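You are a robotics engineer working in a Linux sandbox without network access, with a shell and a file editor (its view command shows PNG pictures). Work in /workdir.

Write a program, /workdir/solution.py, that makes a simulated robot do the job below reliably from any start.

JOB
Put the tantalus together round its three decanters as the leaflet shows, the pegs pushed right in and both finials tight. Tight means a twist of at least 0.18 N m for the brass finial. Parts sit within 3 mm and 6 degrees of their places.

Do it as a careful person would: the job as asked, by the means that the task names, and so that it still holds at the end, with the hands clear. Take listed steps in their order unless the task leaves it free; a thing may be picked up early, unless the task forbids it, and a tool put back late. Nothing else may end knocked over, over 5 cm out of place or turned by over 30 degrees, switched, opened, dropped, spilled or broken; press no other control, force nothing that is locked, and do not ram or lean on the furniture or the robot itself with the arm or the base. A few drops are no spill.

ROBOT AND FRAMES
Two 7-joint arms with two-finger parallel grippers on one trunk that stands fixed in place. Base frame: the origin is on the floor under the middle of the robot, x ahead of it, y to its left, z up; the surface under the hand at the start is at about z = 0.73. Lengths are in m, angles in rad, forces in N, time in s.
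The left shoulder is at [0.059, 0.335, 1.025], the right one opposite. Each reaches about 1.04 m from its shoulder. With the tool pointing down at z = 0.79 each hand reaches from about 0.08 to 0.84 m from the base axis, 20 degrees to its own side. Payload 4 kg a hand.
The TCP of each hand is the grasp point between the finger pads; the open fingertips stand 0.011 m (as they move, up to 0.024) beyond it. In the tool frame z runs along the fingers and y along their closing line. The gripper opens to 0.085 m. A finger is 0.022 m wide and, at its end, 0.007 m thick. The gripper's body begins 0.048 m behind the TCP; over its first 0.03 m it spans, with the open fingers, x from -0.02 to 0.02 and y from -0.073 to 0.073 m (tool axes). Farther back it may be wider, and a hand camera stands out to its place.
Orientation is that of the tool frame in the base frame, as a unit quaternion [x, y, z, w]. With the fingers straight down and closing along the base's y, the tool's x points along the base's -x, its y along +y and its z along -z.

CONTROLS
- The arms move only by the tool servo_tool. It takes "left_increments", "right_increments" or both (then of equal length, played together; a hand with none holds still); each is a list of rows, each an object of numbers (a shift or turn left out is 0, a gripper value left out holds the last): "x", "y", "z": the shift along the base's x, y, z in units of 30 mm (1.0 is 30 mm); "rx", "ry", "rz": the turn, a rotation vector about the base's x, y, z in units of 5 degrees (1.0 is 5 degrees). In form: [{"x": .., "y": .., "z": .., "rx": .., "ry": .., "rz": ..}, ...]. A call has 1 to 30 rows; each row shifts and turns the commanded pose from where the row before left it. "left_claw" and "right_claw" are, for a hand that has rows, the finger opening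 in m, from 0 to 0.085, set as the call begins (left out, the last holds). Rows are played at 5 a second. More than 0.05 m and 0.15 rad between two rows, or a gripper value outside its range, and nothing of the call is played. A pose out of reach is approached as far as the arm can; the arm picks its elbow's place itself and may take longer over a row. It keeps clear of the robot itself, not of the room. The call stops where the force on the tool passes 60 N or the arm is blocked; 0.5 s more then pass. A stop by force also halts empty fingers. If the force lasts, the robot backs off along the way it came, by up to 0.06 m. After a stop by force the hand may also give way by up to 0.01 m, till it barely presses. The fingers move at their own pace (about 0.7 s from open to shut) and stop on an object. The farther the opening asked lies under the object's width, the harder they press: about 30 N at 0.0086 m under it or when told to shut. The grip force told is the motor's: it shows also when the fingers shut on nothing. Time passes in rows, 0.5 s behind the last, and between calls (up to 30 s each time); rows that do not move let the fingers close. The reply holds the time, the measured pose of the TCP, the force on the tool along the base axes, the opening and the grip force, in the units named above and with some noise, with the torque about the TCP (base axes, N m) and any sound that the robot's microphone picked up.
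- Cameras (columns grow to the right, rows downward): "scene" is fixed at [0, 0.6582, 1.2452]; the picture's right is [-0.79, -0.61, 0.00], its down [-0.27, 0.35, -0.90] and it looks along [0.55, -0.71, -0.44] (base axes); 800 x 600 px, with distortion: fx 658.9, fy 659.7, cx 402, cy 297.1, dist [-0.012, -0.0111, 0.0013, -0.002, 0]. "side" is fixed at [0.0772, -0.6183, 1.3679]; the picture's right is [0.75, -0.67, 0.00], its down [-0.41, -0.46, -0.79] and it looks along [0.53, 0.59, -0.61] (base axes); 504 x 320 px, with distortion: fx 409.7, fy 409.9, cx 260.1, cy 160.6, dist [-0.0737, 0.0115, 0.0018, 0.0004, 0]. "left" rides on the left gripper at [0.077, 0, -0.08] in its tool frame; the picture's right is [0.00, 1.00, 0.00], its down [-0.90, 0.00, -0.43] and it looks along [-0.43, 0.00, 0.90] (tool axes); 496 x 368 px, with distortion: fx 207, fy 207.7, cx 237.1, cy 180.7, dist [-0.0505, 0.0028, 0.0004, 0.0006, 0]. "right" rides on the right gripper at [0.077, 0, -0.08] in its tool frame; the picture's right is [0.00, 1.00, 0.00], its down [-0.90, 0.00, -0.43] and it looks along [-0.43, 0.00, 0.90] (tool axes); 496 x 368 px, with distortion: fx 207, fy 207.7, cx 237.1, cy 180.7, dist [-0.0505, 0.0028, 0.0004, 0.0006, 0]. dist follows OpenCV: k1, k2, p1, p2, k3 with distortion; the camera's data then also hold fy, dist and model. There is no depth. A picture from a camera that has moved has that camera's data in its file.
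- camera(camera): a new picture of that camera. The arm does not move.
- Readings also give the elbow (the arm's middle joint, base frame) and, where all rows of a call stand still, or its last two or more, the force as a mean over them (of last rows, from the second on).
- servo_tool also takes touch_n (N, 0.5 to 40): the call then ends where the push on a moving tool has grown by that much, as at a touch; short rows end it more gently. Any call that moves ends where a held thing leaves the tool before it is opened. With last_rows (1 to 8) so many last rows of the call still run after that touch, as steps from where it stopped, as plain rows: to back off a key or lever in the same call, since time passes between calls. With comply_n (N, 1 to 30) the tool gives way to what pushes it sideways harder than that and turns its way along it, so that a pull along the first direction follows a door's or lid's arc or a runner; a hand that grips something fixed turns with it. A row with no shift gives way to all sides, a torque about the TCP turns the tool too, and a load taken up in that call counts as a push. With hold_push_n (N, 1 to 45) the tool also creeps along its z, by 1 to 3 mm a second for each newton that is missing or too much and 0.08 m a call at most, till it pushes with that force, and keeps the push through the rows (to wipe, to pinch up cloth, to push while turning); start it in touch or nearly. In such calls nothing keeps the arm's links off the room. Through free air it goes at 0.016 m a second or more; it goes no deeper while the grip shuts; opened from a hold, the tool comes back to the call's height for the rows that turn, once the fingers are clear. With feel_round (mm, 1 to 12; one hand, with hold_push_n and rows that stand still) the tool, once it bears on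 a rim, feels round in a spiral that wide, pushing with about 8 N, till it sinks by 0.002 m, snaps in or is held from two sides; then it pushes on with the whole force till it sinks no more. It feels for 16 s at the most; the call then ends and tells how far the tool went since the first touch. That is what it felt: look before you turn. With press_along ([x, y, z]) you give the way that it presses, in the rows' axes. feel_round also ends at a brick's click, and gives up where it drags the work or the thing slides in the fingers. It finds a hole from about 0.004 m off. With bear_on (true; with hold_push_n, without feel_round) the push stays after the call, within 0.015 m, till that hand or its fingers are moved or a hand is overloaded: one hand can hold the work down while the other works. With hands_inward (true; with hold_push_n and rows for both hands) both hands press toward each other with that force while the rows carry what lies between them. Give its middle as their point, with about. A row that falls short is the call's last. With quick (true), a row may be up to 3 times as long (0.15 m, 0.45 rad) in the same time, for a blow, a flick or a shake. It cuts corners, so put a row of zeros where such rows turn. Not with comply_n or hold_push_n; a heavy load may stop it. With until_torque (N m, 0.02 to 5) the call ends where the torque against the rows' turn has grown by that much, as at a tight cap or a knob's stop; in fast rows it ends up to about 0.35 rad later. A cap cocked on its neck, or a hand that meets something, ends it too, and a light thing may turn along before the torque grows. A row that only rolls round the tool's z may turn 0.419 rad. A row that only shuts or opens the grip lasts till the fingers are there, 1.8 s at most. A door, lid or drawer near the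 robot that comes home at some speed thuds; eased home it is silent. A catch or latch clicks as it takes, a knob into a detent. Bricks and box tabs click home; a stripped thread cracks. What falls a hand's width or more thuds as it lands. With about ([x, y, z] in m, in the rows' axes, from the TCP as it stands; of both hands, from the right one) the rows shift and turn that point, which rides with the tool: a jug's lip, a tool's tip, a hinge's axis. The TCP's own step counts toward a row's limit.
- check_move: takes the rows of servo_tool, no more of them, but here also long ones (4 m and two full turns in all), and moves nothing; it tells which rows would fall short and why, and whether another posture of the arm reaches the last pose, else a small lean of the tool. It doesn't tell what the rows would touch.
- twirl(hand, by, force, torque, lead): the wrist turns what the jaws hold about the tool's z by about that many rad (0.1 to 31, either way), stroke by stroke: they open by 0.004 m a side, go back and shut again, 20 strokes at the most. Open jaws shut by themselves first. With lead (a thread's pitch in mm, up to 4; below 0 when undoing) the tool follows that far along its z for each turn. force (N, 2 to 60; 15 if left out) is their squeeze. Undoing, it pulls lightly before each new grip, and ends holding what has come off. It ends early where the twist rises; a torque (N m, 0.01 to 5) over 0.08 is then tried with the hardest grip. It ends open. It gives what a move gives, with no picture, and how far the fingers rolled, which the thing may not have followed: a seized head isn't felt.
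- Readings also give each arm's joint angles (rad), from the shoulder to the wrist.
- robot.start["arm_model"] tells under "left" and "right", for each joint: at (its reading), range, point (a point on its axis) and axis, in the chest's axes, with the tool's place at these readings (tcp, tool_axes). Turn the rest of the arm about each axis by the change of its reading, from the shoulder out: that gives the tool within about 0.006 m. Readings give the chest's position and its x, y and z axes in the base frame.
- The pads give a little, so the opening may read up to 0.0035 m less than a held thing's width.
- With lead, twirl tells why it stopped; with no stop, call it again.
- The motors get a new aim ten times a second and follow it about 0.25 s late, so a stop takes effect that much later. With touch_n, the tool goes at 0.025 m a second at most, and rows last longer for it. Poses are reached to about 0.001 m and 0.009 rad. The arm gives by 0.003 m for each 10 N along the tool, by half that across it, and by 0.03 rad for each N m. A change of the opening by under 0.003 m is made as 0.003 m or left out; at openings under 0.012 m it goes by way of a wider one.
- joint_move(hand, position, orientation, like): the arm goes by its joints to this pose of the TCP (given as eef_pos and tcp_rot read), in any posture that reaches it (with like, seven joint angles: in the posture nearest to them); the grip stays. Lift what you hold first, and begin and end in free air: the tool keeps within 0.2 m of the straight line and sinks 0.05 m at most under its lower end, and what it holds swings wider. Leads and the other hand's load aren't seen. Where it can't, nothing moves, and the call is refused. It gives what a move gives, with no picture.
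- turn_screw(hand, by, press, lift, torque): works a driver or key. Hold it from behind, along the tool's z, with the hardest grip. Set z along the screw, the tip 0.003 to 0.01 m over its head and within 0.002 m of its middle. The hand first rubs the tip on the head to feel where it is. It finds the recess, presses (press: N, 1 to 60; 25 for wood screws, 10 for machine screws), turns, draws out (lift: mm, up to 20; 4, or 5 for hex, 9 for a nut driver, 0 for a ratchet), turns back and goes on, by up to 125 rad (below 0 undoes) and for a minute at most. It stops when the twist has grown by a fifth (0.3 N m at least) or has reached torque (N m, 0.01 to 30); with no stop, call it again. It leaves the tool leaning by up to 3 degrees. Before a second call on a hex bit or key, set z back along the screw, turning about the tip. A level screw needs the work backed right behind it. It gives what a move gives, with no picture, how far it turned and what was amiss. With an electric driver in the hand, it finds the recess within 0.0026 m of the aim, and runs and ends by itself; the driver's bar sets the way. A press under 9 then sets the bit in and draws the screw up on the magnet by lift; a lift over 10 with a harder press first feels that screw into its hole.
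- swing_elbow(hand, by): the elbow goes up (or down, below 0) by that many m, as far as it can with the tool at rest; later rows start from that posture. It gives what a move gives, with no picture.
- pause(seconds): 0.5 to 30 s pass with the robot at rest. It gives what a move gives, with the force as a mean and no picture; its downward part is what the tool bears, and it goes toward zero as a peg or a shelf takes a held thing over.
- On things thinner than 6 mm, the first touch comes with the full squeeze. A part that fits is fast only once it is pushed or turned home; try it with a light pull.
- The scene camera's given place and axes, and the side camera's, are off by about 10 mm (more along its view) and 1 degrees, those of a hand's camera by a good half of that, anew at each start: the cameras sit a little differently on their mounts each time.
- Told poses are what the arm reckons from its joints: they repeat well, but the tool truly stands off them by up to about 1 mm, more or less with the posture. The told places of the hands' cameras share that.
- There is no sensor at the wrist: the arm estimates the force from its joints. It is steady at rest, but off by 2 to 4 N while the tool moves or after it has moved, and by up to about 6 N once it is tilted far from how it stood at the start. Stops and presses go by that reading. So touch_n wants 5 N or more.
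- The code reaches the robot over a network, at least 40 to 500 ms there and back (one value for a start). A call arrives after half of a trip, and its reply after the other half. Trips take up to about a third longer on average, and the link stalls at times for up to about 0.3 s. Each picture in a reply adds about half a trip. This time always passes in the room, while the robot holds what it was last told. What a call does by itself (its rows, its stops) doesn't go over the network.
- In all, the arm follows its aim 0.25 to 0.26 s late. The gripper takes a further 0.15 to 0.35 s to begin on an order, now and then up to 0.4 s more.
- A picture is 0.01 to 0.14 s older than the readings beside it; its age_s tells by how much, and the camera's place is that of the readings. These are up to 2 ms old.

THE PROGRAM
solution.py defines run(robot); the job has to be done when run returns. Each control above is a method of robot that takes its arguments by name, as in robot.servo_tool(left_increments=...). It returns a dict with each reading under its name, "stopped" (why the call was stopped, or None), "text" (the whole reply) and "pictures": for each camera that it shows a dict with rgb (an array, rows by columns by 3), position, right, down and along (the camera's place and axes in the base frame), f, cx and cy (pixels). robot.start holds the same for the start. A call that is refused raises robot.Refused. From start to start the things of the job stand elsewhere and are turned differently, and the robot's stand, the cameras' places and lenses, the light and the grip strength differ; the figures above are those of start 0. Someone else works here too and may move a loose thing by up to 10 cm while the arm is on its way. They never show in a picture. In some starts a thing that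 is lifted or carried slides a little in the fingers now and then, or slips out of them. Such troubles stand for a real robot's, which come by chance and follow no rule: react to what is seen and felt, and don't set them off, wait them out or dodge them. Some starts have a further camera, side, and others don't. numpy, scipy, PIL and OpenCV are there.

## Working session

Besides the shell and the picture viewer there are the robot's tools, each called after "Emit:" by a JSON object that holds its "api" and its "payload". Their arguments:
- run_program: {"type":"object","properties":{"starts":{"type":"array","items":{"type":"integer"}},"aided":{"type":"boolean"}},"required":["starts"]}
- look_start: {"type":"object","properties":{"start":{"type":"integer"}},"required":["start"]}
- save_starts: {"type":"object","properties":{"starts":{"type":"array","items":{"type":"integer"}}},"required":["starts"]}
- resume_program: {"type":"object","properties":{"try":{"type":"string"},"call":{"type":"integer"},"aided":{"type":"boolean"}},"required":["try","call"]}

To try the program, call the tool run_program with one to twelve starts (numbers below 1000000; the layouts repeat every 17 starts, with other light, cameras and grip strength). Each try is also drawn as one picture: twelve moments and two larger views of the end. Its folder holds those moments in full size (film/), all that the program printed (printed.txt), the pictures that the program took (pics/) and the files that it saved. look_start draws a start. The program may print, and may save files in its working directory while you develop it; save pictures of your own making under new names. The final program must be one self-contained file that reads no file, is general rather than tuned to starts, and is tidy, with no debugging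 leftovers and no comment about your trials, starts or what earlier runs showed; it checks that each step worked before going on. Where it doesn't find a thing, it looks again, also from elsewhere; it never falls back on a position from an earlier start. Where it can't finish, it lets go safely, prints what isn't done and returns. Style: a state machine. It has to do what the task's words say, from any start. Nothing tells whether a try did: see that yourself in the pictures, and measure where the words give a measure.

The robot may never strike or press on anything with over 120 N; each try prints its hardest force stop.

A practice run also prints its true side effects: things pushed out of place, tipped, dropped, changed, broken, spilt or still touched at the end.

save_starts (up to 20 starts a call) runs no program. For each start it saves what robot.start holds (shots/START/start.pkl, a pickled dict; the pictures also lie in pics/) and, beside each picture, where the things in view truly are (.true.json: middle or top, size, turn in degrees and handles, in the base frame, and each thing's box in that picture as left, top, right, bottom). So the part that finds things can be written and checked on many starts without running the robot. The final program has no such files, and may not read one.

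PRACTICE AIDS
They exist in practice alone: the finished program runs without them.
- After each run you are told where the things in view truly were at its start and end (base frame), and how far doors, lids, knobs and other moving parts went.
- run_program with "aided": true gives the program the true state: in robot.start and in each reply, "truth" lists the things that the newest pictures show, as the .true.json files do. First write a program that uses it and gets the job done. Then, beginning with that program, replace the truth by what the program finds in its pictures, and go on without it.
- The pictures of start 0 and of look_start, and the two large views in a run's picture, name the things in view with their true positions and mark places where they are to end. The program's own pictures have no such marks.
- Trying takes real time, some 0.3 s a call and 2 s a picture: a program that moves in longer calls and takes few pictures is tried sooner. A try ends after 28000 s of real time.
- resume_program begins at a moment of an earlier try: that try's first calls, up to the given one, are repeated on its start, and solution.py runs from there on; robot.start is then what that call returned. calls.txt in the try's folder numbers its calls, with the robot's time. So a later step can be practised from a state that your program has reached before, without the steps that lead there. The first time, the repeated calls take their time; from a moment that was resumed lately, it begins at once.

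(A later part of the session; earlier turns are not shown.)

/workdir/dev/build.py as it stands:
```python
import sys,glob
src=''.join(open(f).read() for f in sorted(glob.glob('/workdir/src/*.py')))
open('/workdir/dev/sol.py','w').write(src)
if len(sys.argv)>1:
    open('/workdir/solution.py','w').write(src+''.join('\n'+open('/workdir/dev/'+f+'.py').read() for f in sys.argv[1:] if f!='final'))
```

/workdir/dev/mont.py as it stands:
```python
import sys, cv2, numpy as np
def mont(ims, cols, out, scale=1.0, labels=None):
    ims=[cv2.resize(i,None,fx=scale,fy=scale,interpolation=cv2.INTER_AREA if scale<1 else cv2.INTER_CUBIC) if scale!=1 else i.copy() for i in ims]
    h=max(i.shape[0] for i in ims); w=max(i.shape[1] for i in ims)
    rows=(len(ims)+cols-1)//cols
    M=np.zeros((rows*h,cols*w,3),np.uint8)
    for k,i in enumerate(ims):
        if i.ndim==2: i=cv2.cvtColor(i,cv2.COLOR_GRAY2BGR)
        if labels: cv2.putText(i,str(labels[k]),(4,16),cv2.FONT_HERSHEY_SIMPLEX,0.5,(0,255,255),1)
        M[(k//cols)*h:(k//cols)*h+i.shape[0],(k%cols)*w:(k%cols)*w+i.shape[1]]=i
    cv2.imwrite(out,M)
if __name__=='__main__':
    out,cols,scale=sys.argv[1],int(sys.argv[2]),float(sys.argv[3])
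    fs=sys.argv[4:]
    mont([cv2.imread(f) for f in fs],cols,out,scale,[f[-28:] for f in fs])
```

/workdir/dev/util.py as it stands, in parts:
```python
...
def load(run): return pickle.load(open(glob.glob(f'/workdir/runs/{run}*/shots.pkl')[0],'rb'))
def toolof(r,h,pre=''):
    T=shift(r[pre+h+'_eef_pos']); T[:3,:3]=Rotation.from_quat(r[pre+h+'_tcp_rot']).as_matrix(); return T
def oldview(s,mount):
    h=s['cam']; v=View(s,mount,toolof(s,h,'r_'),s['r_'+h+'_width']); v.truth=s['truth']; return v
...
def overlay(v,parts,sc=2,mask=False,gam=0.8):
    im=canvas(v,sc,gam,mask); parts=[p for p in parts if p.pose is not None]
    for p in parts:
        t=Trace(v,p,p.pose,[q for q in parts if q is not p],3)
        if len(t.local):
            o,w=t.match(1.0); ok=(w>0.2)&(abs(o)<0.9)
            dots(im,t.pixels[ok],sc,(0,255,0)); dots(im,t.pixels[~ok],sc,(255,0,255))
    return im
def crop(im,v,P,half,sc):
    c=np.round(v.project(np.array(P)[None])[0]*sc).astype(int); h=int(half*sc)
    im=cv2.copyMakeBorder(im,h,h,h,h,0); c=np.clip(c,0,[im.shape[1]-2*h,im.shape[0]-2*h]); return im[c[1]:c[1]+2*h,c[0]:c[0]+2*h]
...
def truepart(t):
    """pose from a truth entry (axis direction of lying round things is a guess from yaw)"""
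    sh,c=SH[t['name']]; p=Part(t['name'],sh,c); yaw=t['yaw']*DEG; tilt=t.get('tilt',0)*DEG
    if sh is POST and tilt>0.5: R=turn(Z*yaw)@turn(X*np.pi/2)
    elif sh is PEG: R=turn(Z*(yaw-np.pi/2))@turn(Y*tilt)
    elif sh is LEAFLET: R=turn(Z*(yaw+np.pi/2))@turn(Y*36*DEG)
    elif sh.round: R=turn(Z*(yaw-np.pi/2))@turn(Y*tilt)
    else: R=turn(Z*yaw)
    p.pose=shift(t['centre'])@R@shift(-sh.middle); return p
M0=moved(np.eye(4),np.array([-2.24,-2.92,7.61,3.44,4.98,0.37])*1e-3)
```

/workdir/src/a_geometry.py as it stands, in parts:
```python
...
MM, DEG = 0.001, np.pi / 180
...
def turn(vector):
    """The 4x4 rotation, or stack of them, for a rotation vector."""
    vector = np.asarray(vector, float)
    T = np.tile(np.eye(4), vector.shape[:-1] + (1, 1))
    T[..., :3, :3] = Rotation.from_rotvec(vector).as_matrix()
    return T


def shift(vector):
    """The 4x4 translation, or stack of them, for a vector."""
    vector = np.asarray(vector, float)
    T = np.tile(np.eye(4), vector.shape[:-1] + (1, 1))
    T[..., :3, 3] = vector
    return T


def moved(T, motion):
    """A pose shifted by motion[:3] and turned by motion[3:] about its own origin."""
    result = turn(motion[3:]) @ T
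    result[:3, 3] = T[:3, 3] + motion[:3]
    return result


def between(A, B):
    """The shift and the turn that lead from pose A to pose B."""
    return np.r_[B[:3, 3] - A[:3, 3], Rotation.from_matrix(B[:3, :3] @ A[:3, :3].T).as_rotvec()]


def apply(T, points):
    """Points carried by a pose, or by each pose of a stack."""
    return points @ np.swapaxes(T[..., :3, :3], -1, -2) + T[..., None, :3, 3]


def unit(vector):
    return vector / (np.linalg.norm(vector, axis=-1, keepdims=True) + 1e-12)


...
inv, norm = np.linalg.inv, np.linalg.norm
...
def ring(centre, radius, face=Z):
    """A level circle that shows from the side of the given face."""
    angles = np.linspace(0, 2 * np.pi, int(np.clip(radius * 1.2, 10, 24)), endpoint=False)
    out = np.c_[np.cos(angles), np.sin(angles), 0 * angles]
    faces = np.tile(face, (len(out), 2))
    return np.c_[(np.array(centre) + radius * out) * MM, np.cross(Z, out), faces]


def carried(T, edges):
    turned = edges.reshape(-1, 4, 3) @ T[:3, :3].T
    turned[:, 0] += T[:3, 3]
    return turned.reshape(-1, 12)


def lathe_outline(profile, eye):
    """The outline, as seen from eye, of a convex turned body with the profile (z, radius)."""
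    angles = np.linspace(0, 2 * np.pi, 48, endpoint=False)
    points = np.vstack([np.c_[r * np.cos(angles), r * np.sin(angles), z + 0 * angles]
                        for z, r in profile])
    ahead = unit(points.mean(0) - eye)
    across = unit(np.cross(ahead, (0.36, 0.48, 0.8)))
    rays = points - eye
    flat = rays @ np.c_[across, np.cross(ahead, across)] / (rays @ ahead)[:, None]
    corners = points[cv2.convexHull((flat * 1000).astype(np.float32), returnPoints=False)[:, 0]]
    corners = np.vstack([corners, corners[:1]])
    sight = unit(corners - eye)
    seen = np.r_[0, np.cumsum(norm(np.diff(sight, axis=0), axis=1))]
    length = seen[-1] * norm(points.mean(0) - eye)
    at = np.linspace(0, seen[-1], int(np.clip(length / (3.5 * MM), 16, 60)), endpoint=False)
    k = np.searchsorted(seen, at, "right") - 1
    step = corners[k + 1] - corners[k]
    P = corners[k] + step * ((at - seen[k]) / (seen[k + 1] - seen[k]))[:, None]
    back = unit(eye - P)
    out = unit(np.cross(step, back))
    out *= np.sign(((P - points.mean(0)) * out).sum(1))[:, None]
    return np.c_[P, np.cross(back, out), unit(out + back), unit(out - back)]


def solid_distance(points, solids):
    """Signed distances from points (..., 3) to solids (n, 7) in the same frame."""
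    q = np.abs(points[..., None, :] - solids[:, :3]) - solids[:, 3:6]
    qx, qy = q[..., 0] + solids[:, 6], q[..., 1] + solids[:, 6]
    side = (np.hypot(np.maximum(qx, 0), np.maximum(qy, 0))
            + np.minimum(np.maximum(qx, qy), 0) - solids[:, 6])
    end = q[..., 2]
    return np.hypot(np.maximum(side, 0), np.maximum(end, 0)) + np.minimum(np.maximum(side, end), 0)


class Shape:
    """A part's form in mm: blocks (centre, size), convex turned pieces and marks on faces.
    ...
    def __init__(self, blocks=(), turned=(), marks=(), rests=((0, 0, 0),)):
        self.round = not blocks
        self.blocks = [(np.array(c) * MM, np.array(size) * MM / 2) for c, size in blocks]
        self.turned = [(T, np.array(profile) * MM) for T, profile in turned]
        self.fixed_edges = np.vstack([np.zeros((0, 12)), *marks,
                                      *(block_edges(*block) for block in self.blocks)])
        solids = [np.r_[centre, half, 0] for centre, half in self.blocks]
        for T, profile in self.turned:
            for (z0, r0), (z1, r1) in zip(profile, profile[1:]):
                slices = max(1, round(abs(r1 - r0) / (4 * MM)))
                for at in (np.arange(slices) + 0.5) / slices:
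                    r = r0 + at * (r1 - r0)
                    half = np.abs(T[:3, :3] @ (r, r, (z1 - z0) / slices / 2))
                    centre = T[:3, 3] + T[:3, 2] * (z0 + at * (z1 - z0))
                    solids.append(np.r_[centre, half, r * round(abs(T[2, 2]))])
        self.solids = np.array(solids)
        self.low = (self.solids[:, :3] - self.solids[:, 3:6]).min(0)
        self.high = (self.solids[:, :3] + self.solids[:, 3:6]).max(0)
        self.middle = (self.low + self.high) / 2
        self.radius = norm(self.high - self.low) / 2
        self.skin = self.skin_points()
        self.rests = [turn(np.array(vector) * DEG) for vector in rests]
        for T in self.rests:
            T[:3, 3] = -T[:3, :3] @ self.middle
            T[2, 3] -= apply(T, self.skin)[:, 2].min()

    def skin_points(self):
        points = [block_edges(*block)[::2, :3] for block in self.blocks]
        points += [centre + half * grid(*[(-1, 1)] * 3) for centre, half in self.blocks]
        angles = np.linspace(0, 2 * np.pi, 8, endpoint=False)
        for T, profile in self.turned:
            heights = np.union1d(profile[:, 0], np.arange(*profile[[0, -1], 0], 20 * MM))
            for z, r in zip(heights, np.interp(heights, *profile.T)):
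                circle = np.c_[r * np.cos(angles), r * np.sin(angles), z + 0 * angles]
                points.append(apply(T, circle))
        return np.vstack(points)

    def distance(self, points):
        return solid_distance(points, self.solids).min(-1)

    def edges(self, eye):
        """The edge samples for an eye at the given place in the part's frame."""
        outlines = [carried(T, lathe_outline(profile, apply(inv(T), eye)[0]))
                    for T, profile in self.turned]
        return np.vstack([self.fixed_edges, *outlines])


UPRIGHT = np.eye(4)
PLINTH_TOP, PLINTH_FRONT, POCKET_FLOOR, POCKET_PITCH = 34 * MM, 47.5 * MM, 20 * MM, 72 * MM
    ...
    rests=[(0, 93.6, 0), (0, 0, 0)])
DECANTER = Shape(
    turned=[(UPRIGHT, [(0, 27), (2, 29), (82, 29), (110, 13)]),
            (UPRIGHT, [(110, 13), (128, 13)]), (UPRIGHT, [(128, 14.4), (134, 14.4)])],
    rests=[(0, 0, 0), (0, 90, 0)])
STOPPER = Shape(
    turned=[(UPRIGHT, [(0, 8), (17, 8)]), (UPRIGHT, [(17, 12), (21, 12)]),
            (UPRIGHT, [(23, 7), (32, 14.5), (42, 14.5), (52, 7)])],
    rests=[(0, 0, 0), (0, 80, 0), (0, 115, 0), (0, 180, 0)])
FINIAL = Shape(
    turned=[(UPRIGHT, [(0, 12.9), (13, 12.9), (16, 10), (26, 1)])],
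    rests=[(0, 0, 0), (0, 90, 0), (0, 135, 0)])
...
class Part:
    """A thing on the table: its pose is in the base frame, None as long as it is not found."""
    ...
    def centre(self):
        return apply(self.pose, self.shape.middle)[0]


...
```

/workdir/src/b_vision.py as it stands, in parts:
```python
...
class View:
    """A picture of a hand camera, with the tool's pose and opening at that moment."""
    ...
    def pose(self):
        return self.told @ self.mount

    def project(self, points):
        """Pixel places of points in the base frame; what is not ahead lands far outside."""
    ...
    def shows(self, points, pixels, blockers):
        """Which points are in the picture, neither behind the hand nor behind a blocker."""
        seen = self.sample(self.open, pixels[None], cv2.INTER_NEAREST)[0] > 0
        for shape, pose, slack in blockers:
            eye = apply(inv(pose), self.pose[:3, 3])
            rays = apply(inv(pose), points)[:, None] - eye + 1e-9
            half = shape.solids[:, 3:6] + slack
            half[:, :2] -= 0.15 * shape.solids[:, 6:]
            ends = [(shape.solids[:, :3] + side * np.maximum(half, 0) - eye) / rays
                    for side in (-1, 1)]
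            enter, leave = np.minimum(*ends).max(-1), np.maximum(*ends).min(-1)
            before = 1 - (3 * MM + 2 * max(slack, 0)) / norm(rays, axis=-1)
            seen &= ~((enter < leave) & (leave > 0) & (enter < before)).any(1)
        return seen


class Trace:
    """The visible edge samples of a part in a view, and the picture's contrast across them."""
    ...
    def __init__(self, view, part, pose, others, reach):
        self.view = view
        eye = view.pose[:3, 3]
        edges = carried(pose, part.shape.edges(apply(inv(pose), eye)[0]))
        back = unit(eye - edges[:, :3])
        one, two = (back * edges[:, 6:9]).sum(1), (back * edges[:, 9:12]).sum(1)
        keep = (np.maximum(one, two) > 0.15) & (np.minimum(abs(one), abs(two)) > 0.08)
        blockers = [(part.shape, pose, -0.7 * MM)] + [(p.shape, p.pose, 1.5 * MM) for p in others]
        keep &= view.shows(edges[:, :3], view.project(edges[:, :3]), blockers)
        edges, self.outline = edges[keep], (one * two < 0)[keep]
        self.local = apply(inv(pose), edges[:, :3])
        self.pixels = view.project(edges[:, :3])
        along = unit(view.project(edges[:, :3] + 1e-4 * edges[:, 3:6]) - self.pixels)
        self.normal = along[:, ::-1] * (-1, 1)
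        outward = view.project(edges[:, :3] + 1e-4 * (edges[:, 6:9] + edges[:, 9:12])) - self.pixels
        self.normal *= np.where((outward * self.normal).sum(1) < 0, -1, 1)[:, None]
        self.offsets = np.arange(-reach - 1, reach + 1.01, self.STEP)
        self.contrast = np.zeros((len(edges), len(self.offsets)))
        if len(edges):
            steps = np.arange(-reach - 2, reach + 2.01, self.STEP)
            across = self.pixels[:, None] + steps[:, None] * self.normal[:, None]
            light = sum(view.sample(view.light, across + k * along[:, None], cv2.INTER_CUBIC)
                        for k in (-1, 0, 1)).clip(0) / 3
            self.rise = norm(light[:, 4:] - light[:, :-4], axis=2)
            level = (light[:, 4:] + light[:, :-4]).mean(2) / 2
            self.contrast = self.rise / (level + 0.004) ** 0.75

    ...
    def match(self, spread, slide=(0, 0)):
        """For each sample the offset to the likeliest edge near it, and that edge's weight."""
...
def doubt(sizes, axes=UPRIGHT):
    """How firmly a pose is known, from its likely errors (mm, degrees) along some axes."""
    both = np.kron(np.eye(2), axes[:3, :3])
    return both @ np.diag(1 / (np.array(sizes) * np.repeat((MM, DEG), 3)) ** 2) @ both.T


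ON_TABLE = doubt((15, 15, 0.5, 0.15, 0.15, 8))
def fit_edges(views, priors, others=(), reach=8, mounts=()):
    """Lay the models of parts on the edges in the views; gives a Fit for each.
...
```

View /workdir/view/a.png

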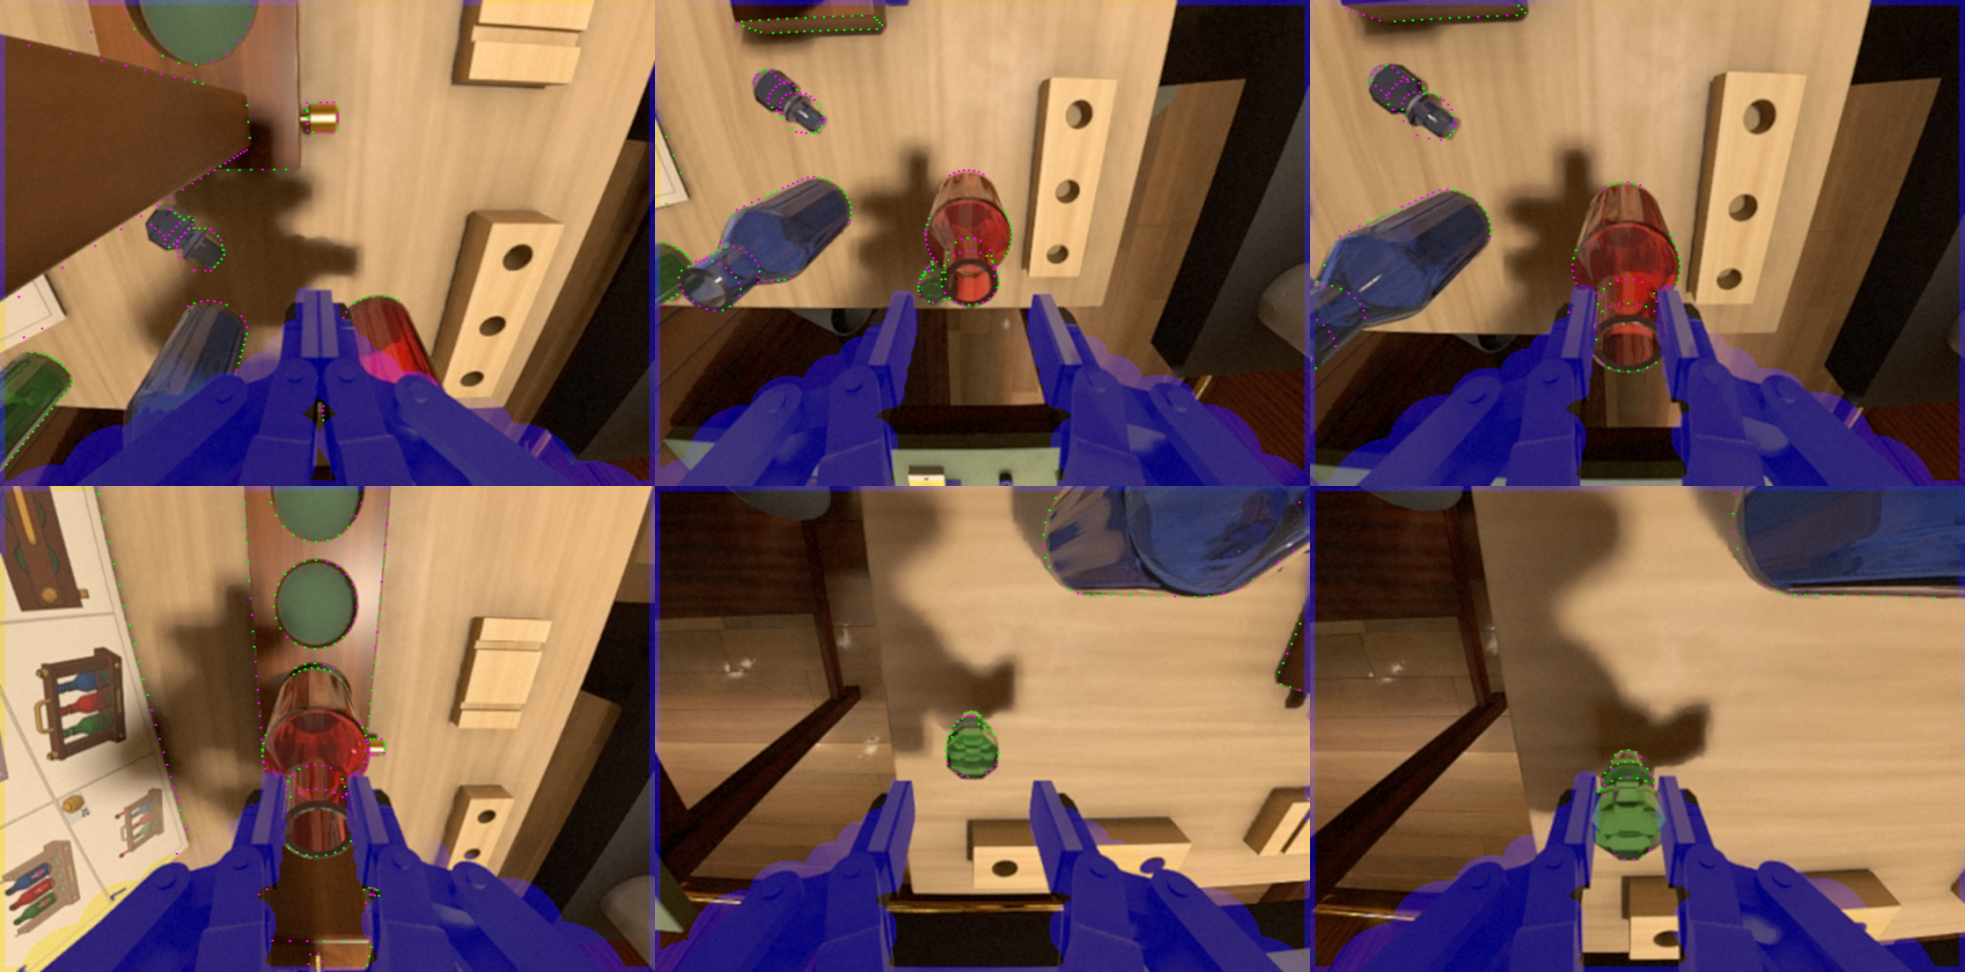

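```bash
cd /workdir && python3 - <<'E'
s=open('src/a_geometry.py').read()
a=s.index('def lathe_outline'); b=s.index('def solid_distance')
s=s[:a]+'''def hoops(T, heights, radii, count):
    """Points on circles round the z axis of a pose."""
    angles = np.linspace(0, 2 * np.pi, count, endpoint=False)
    return apply(T, np.vstack([np.c_[r * np.cos(angles), r * np.sin(angles), z + 0 * angles]
                               for z, r in zip(heights, radii)]))


def outline(clouds, eye):
    """The common outline, as seen from eye, of convex bodies that are given by their points."""
    ahead = unit(np.vstack(clouds).mean(0) - eye)
    across = unit(np.cross(ahead, (0.36, 0.48, 0.8)))
    sheet = np.c_[across, np.cross(ahead, across)]
    pieces, walls = [], []
    for points in clouds:
        flat = (points - eye) @ sheet / ((points - eye) @ ahead)[:, None]
        hull = cv2.convexHull((flat * 1000).astype(np.float32), returnPoints=False)[:, 0]
        corners, middle = points[np.r_[hull, hull[0]]], points.mean(0)
        steps = np.diff(corners, axis=0)
        out = unit(np.cross(steps, corners[1:] - eye))
        out *= np.sign(out @ (eye - middle))[:, None]
        seen = np.r_[0, np.cumsum(norm(np.diff(unit(corners - eye), axis=0), axis=1))]
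        count = int(np.clip(seen[-1] * norm(middle - eye) / (3 * MM), 20, 60))
        at = np.linspace(0, seen[-1], count, endpoint=False)
        k = np.searchsorted(seen, at, "right") - 1
        P = corners[k] + steps[k] * ((at - seen[k]) / (seen[k + 1] - seen[k]))[:, None]
        back = unit(eye - P)
        pieces.append(np.c_[P, np.cross(back, out[k]), unit(out[k] + back), unit(out[k] - back)])
        walls.append(out)
    for i, j in itertools.permutations(range(len(clouds)), 2):
        pieces[i] = pieces[i][((pieces[i][:, :3] - eye) @ walls[j].T).max(1) > 0.3 * MM]
    return np.vstack(pieces)


'''+s[b:]
a=s.index('        angles = np.linspace(0, 2 * np.pi, 8, endpoint=False)'); b=s.index('    def distance(self')
s=s[:a]+'''        for T, profile in self.turned:
            heights = np.union1d(profile[:, 0], np.arange(*profile[[0, -1], 0], 20 * MM))
            points.append(hoops(T, heights, np.interp(heights, *profile.T), 8))
        return np.vstack(points)

'''+s[b:]
a=s.index('        outlines = [carried(T, lathe'); b=s.index('UPRIGHT = np.eye(4)')
s=s[:a]+'''        if not self.clouds:
            return self.fixed_edges
        return np.vstack([self.fixed_edges, outline(self.clouds, eye)])


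'''+s[b:]
s=s.replace('''        self.fixed_edges = np.vstack([np.zeros''','''        self.clouds = [hoops(T, *profile.T, 48) for T, profile in self.turned]
        self.fixed_edges = np.vstack([np.zeros''')
open('src/a_geometry.py','w').write(s)
s=open('dev/util.py').read()
s=s.replace("elif sh.round: R=turn(Z*(yaw-np.pi/2))@turn(Y*tilt)","elif sh.round: R=turn(Z*(yaw+np.pi/2))@turn(Y*tilt)")
s+='''
def fitdims(make,x0,groups,prior=3.0,iters=6):
    """groups: list of (pose, firmness, views, others)"""
    from scipy.spatial import cKDTree
    x=np.array(x0,float); poses=[g[0].copy() for g in groups]; n=len(x)
    for it in range(iters):
        sp=[2.5,2,1.5,1.2,1,1][min(it,5)]; part=Part('p',make(x),'x'); TG=[]
        for gi,(p0,F,views,others) in enumerate(groups):
            for v in views:
                t=Trace(v,part,poses[gi],others,5)
                if len(t.local)<6: continue
                o,w=t.match(sp); TG.append((gi,v,t.pixels+o[:,None]*t.normal,t.normal,w,t.local))
        def res(shape,poses):
            out=[]
            for gi,v,q,nn,w,loc in TG:
                E=shape.edges(apply(inv(poses[gi]),v.pose[:3,3])[0]); k=cKDTree(E[:,:3]).query(loc)[1]
                E=carried(poses[gi],E[k]); px=v.project(E[:,:3]); al=unit(v.project(E[:,:3]+1e-4*E[:,3:6])-px); m=al[:,::-1]*(-1,1); m*=np.sign((m*nn).sum(1))[:,None]
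                out.append(((px-q)*m).sum(1))
            return np.concatenate(out)
        W=np.concatenate([t[4] for t in TG]); r=res(part.shape,poses); J=[]
        for k in range(n):
            e=np.zeros(n); e[k]=0.15; J.append(np.clip((res(make(x+e),poses)-res(make(x-e),poses))/0.3,-3,3))
        for gi in range(len(groups)):
            for k in range(6):
                e=np.zeros(6); e[k]=1e-4 if k<3 else 1e-3; P=list(poses); P[gi]=moved(poses[gi],e); J.append((res(part.shape,P)-r)/e[k])
        J=np.array(J).T; w=W/(1+(r/(0.45*sp))**2)/0.3; H=J.T@(J*w[:,None]); g=J.T@(w*r)
        H[:n,:n]+=np.eye(n)/prior**2; g[:n]+=(x-x0)/prior**2
        for gi,G in enumerate(groups):
            s=slice(n+6*gi,n+6*gi+6); H[s,s]+=G[1]; g[s]+=G[1]@between(G[0],poses[gi])
        d=-np.linalg.solve(H,g); x+=d[:n]
        for gi in range(len(groups)): poses[gi]=moved(poses[gi],d[n+6*gi:n+6*gi+6])
    print('x',np.round(x,1),'sd',np.round(np.sqrt(np.diag(inv(H)))[:n],1),'n',len(r),'inl',round(((abs(r)<0.8)&(W>0.2)).mean(),2))
    for G,P in zip(groups,poses): print('   moved',np.round(between(G[0],P)/np.repeat((MM,DEG),3),1))
    return x,poses
'''
open('dev/util.py','w').write(s)
E
cat > dev/t2.py <<'E'
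from util import *
S=load('011'); S3=load('003'); S8=load('008'); S9=load('009'); S5=load('005')
def tp(s,name,near=None):
    L=[truepart(t) for t in s['truth'] if t['name']==name]
    if near is not None: L.sort(key=lambda p:norm(p.centre[:2]-near))
    return L[0]
V=lambda S,I:[oldview(S[i],M0) for i in I]
F=doubt((2,2,0.5,0.2,0.2,0.01))
mk=lambda x:Shape(turned=[(UPRIGHT,[(0,x[0]),(3,x[1]),(x[2],x[1]),(x[3],x[4])]),(UPRIGHT,[(x[3],x[4]),(x[5],x[4])]),(UPRIGHT,[(x[5],x[6]),(x[7],x[6])])])
G=[(tp(S[1],'red decanter').pose,F,V(S,[1,2,3])+V(S8,[1,2]),[]),(tp(S[1],'blue decanter').pose,F,V(S,[1,2,3,10,11])+V(S8,[1,4]),[]),(tp(S[1],'green decanter').pose,F,V(S,[0,1,2]),[])]
x,P=fitdims(mk,[27,29,82,110,13,128,14.4,134],G)
ims=[]
def show(sh,pose,v,half,sc):
    p=Part('p',sh,'x'); p.pose=pose; ims.append(cv2.resize(crop(overlay(v,[p],sc),v,p.centre,half,sc),(480,480),interpolation=cv2.INTER_AREA))
for g,k in ((0,1),(0,3),(1,1),(1,5)): show(mk(x),P[g],G[g][2][k],80,3)
mk=lambda x:Shape(turned=[(UPRIGHT,[(0,x[0]),(x[1],x[2])]),(UPRIGHT,[(x[1],x[3]),(x[4],x[3])]),(UPRIGHT,[(x[5],x[6]),(x[7],x[8]),(x[9],x[8]),(x[10],x[11])])])
L=doubt((3,3,2,6,6,6))
G=[(tp(S[10],'green stopper').pose,F,V(S,[10,11,12]),[]),(tp(S[0],'blue stopper').pose,L,V(S,[0,1,2,3]),[]),(tp(S8[2],'blue stopper').pose,L,V(S8,[1,2,4]),[])]
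x,P=fitdims(mk,[8,17,8,12,21,23,7,32,14.5,42,52,7],G)
for g,k in ((0,2),(1,0),(1,3),(2,2)): show(mk(x),P[g],G[g][2][k],48,5)
mont(ims,4,'/workdir/view/a.png')
E
cd dev && python3 t2.py
```

```text
x [ 28.   28.8  83.2 107.1  14.3 128.   14.7 133.7] sd [0.2 0.1 0.4 0.7 0.1 1.3 0.1 0.3] n 560 inl 0.82
   moved [ 0.4  0.7  0.3  0.  -0.2 -0. ]
   moved [-0.4  0.9  0.9  0.   0.  -0. ]
   moved [ 1.1  1.2  0.   0.1  0.1 -0. ]
x [ 7.8 18.   9.1 12.5 20.7 24.1  6.7 32.1 14.6 43.9 52.   7.8] sd [0.2 0.3 0.3 0.1 0.2 0.3 0.4 0.3 0.1 0.3 0.2 0.3] n 394 inl 0.78
   moved [-0.   0.1 -0.   0.  -0.1  0. ]
   moved [-0.5 -0.7  1.2 -0.2  2.4  1.2]
   moved [-0.5  2.9 -1.3 -4.3 -0.2  4.8]
```

View /workdir/view/a.png

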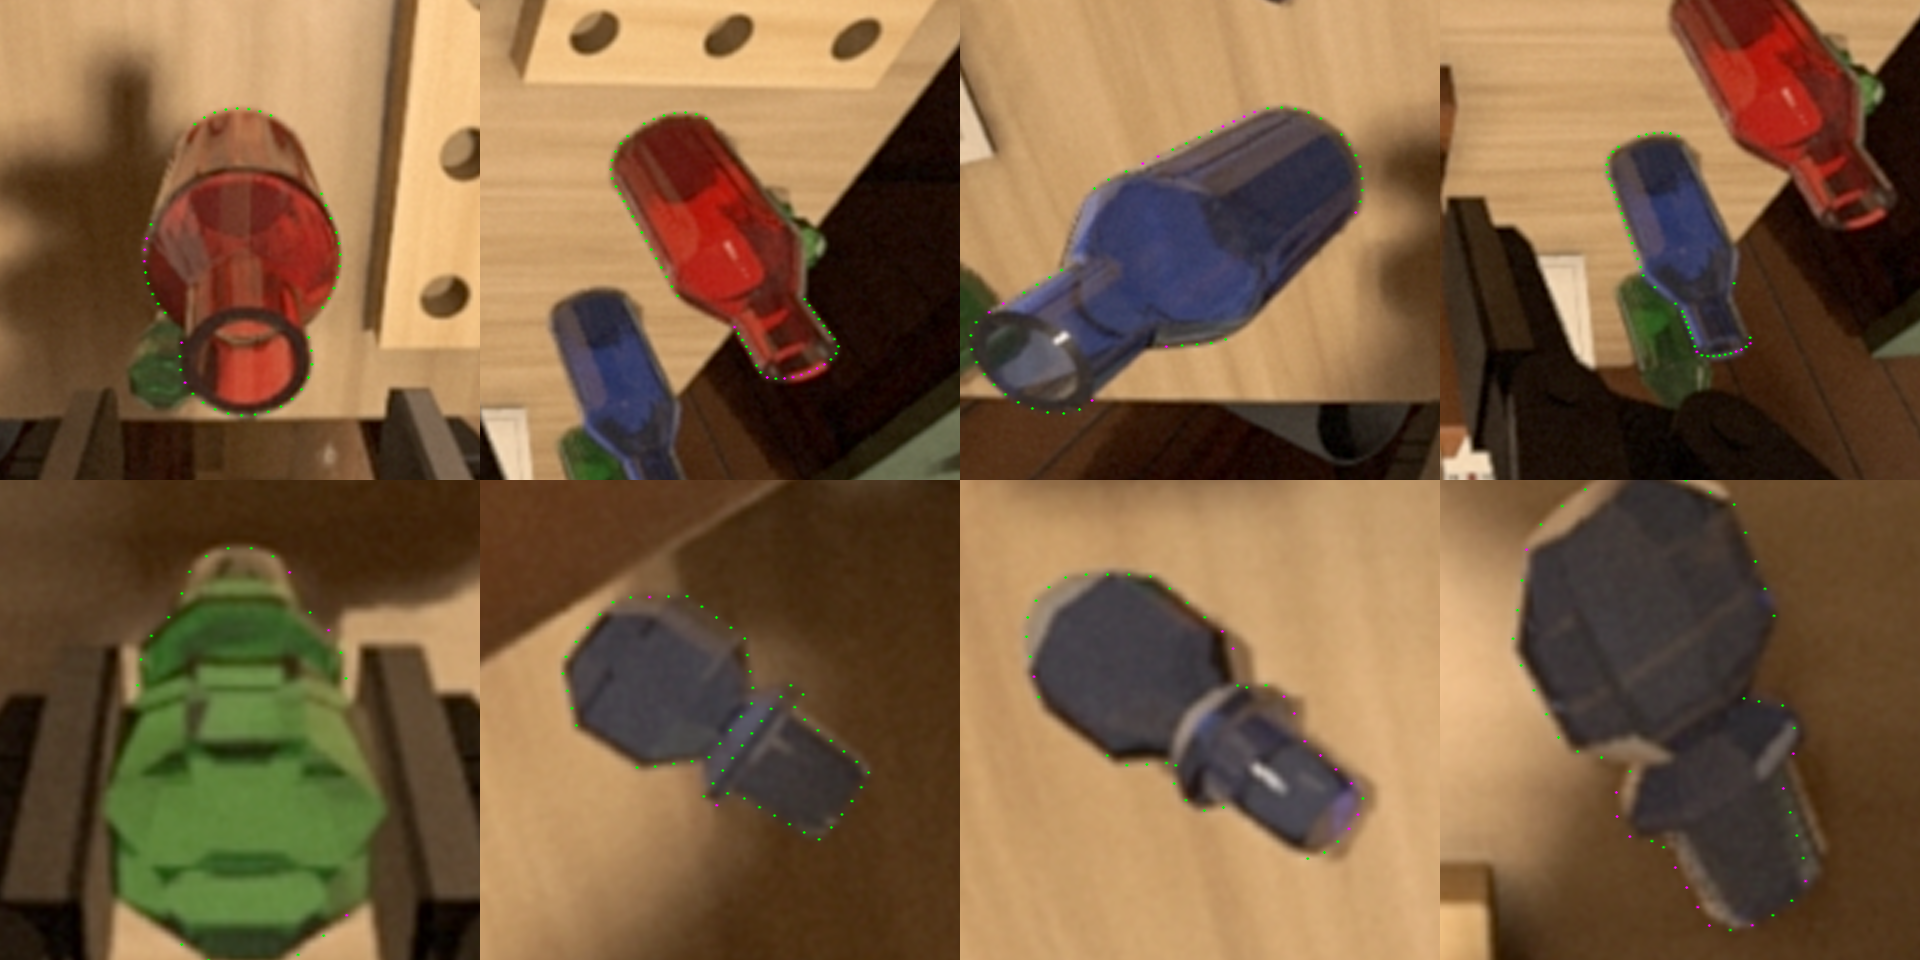

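```bash
cd /workdir && python3 - <<'E'
s=open('src/a_geometry.py').read()
a=s.index('DECANTER = Shape('); b=s.index('FINIAL = Shape(')
s=s[:a]+'''DECANTER = Shape(
    turned=[(UPRIGHT, [(0, 28), (3, 28.8), (83, 28.8), (107, 14.4)]),
            (UPRIGHT, [(107, 14.4), (134, 14.4)])],
    marks=[ring((0, 0, 134), 10.5)],
    rests=[(0, 0, 0), (0, 90, 0)])
STOPPER = Shape(
    turned=[(UPRIGHT, [(0, 7.8), (18, 9.1)]), (UPRIGHT, [(18, 12.5), (21, 12.5)]),
            (UPRIGHT, [(22, 5), (32, 14.5), (43.5, 14.5), (52, 7.8)])],
    rests=[(0, 0, 0), (0, 80, 0), (0, 115, 0), (0, 180, 0)])
'''+s[b:]
open('src/a_geometry.py','w').write(s)
s=open('src/b_vision.py').read()
s=s.replace('''        for shape, pose, slack in blockers:''','''        for solids, pose, slack in blockers:''').replace('shape.solids[:, 3:6] + slack','solids[:, 3:6] + slack').replace('0.15 * shape.solids[:, 6:]','0.15 * solids[:, 6:]').replace('''            ends = [(shape.solids[:, :3] + side * np.maximum(half, 0) - eye) / rays
                    for side in (-1, 1)]''','''            ends = [(solids[:, :3] + side * np.maximum(half, 0) - eye) / rays for side in (-1, 1)]''')
s=s.replace('''        blockers = [(part.shape, pose, -0.7 * MM)] + [(p.shape, p.pose, 1.5 * MM) for p in others]
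''','''        blockers = [(part.shape.solids[:len(part.shape.blocks)], pose, -0.7 * MM)]
        blockers += [(other.shape.solids, other.pose, 1.5 * MM) for other in others]
''')
open('src/b_vision.py','w').write(s)
E
cat > dev/t3.py <<'E'
from util import *
S=load('011'); S3=load('003'); S8=load('008'); S9=load('009'); S5=load('005'); S4=load('004'); S7=load('007'); S12=load('012'); S2=load('002')
def tp(s,name,near=None):
    L=[truepart(t) for t in s['truth'] if t['name']==name]
    if near is not None: L.sort(key=lambda p:norm(p.centre[:2]-near))
    return L[0]
print([(i,s['cam'][0],s['tag']) for i,s in enumerate(S3)]); print([(i,s['cam'][0],s['tag']) for i,s in enumerate(S5)]); print([(i,s['cam'][0],s['tag']) for i,s in enumerate(S12)]); print([(i,s['cam'][0],s['tag']) for i,s in enumerate(S2)])
# calibrate the right camera
MR=np.eye(4); W=[oldview(s,MR) for s in S2 if s['cam']=='right']; pl=tp(S2[0],'tantalus plinth')
t=time.time(); f=fit_edges(W,{pl:ON_TABLE},reach=12,mounts=[MR]); print(f[0][1:],between(pl.pose,f[0].pose)*1e3,between(UPRIGHT,MR)*1e3,time.time()-t)
ML=np.eye(4); W=[oldview(s,ML) for s in S3 if s['cam']=='left']
f=fit_edges(W,{pl:ON_TABLE},reach=12,mounts=[ML]); print(f[0][1:],between(pl.pose,f[0].pose)*1e3,between(UPRIGHT,ML)*1e3)
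pickle.dump((ML,MR),open('m0.pkl','wb'))
E
cd dev && python3 t3.py
```

```text
[(0, 'l', 'cal'), (1, 'l', 'cal'), (2, 'l', 'cal'), (3, 'l', 'cal'), (4, 'l', 'cal'), (5, 'l', 'cal'), (6, 'l', 'cal'), (7, 'l', 'cal'), (8, 'l', 'cal'), (9, 'l', 'cal'), (10, 'l', 'cal'), (11, 'l', 'cal'), (12, 'l', 'plinth'), (13, 'l', 'front'), (14, 'l', 'plinth'), (15, 'l', 'front'), (16, 'l', 'plinth'), (17, 'l', 'front'), (18, 'l', 'peg'), (19, 'l', 'fin'), (20, 'l', 'fin'), (21, 'l', 'post'), (22, 'l', 'post'), (23, 'l', 'post'), (24, 'l', 'bar'), (25, 'l', 'bar'), (26, 'l', 'stop'), (27, 'l', 'dec'), (28, 'l', 'dec'), (29, 'l', 'dec'), (30, 'l', 'dec'), (31, 'l', 'fing'), (32, 'l', 'fing'), (33, 'l', 'fing2'), (34, 'l', 'fing'), (35, 'l', 'fing2'), (36, 'l', 'fing'), (37, 'l', 'fing2'), (38, 'l', 'fing'), (39, 'l', 'fing2')]
[(0, 'r', 'pre'), (1, 'r', 'pre'), (2, 'r', 'shut'), (3, 'r', 'held'), (4, 'r', 'after'), (5, 'r', 'pre'), (6, 'r', 'pre'), (7, 'r', 'shut'), (8, 'r', 'held'), (9, 'r', 'after'), (10, 'r', 'pre'), (11, 'r', 'pre'), (12, 'r', 'shut'), (13, 'r', 'held'), (14, 'r', 'after'), (15, 'r', 'pre'), (16, 'r', 'pre'), (17, 'r', 'shut'), (18, 'r', 'at'), (19, 'r', 'in'), (20, 's', ''), (21, 'r', 'after'), (22, 'r', 'pre'), (23, 'r', 'pre'), (24, 'r', 'shut'), (25, 'r', 'at'), (26, 'r', 'in'), (27, 's', ''), (28, 'r', 'after')]
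[(0, 'l', 'st seated'), (1, 'l', 'st seated'), (2, 'r', 'bar seated'), (3, 'r', 'fin'), (4, 'r', 'fin in'), (5, 'r', 'fin over'), (6, 's', '')]
[(0, 'l', ''), (1, 'r', ''), (2, 'r', ''), (3, 'r', ''), (4, 'r', ''), (5, 'r', ''), (6, 'r', ''), (7, 'r', ''), (8, 'r', ''), (9, 'r', ''), (10, 'r', ''), (11, 'l', ''), (12, 'l', ''), (13, 'l', '')]Traceback (most recent call last):
  File "/workdir/dev/t3.py", line 9, in <module>
    MR=np.eye(4); W=[oldview(s,MR) for s in S2 if s['cam']=='right']; pl=tp(S2[0],'tantalus plinth')
                     ~~~~~~~^^^^^^
  File "/workdir/dev/util.py", line 11, in oldview
    h=s['cam']; v=View(s,mount,toolof(s,h,'r_'),s['r_'+h+'_width']); v.truth=s['truth']; return v
                               ~~~~~~^^^^^^^^^^
  File "/workdir/dev/util.py", line 9, in toolof
    T=shift(r[pre+h+'_eef_pos']); T[:3,:3]=Rotation.from_quat(r[pre+h+'_tcp_rot']).as_matrix(); return T
            ~^^^^^^^^^^^^^^^^^^
KeyError: 'r_right_eef_pos'
```

```bash
cd /workdir/dev && python3 - <<'E'
s=open('util.py').read()
s=s.replace("""    h=s['cam']; v=View(s,mount,toolof(s,h,'r_'),s['r_'+h+'_width']); v.truth=s['truth']; return v""","""    h=s['cam']; C=shift(s['position']); C[:3,:3]=np.c_[s['right'],s['down'],s['along']]
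    v=View(s,mount,C@inv(CAMT),s.get('r_'+h+'_width',0.085)); v.truth=s['truth']; return v
CAMT=shift((0.077,0,-0.08)); CAMT[:3,:3]=np.c_[Y,unit(np.array([-0.9036,0,-0.4284])),unit(np.array([-0.4284,0,0.9036]))]""")
open('util.py','w').write(s)
E
python3 - <<'E'
from util import *
S=load('011')
for i in (0,5,10,16,19):
    s=S[i]; C=shift(s['position']); C[:3,:3]=np.c_[s['right'],s['down'],s['along']]; print(np.round(inv(toolof(s,s['cam'],'r_'))@C,4)[:3].tolist(), s['right'],s['position'])
E
python3 t3.py | tail -2
```

```text
[[-0.0013, -0.9025, -0.4307, 0.0787], [1.0, -0.0013, -0.0003, 0.0002], [-0.0003, -0.4307, 0.9025, -0.0795]] [-1.  0.  0.] [0.5  0.06 0.92]
[[-0.0006, -0.9023, -0.4311, 0.0787], [1.0, -0.0008, 0.0002, 0.0002], [-0.0005, -0.4311, 0.9023, -0.0797]] [-1.   -0.    0.01] [0.45 0.14 1.  ]
[[-0.0016, -0.9024, -0.431, 0.0794], [1.0, -0.0011, -0.0013, -0.0], [0.0007, -0.4311, 0.9023, -0.08]] [ 0.   -1.    0.01] [0.56 0.29 1.08]
[[-0.0007, -0.9023, -0.4311, 0.0773], [1.0, -0.0011, 0.0007, -0.0001], [-0.0011, -0.4311, 0.9023, -0.0801]] [ 1. -0. -0.] [ 0.6  -0.35  1.07]
[[-0.0017, -0.9033, -0.4291, 0.077], [1.0, -0.0015, -0.0006, -0.0002], [-0.0001, -0.4291, 0.9033, -0.08]] [ 1. -0.  0.] [0.56 0.01 1.1 ]
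[(0, 'l', 'st seated'), (1, 'l', 'st seated'), (2, 'r', 'bar seated'), (3, 'r', 'fin'), (4, 'r', 'fin in'), (5, 'r', 'fin over'), (6, 's', '')]
[(0, 'l', ''), (1, 'r', ''), (2, 'r', ''), (3, 'r', ''), (4, 'r', ''), (5, 'r', ''), (6, 'r', ''), (7, 'r', ''), (8, 'r', ''), (9, 'r', ''), (10, 'r', ''), (11, 'l', ''), (12, 'l', ''), (13, 'l', '')]Traceback (most recent call last):
  File "/workdir/dev/t3.py", line 9, in <module>
    MR=np.eye(4); W=[oldview(s,MR) for s in S2 if s['cam']=='right']; pl=tp(S2[0],'tantalus plinth')
                     ~~~~~~~^^^^^^
  File "/workdir/dev/util.py", line 12, in oldview
    v=View(s,mount,C@inv(CAMT),s.get('r_'+h+'_width',0.085)); v.truth=s['truth']; return v
                                                                      ~^^^^^^^^^
KeyError: 'truth'
```

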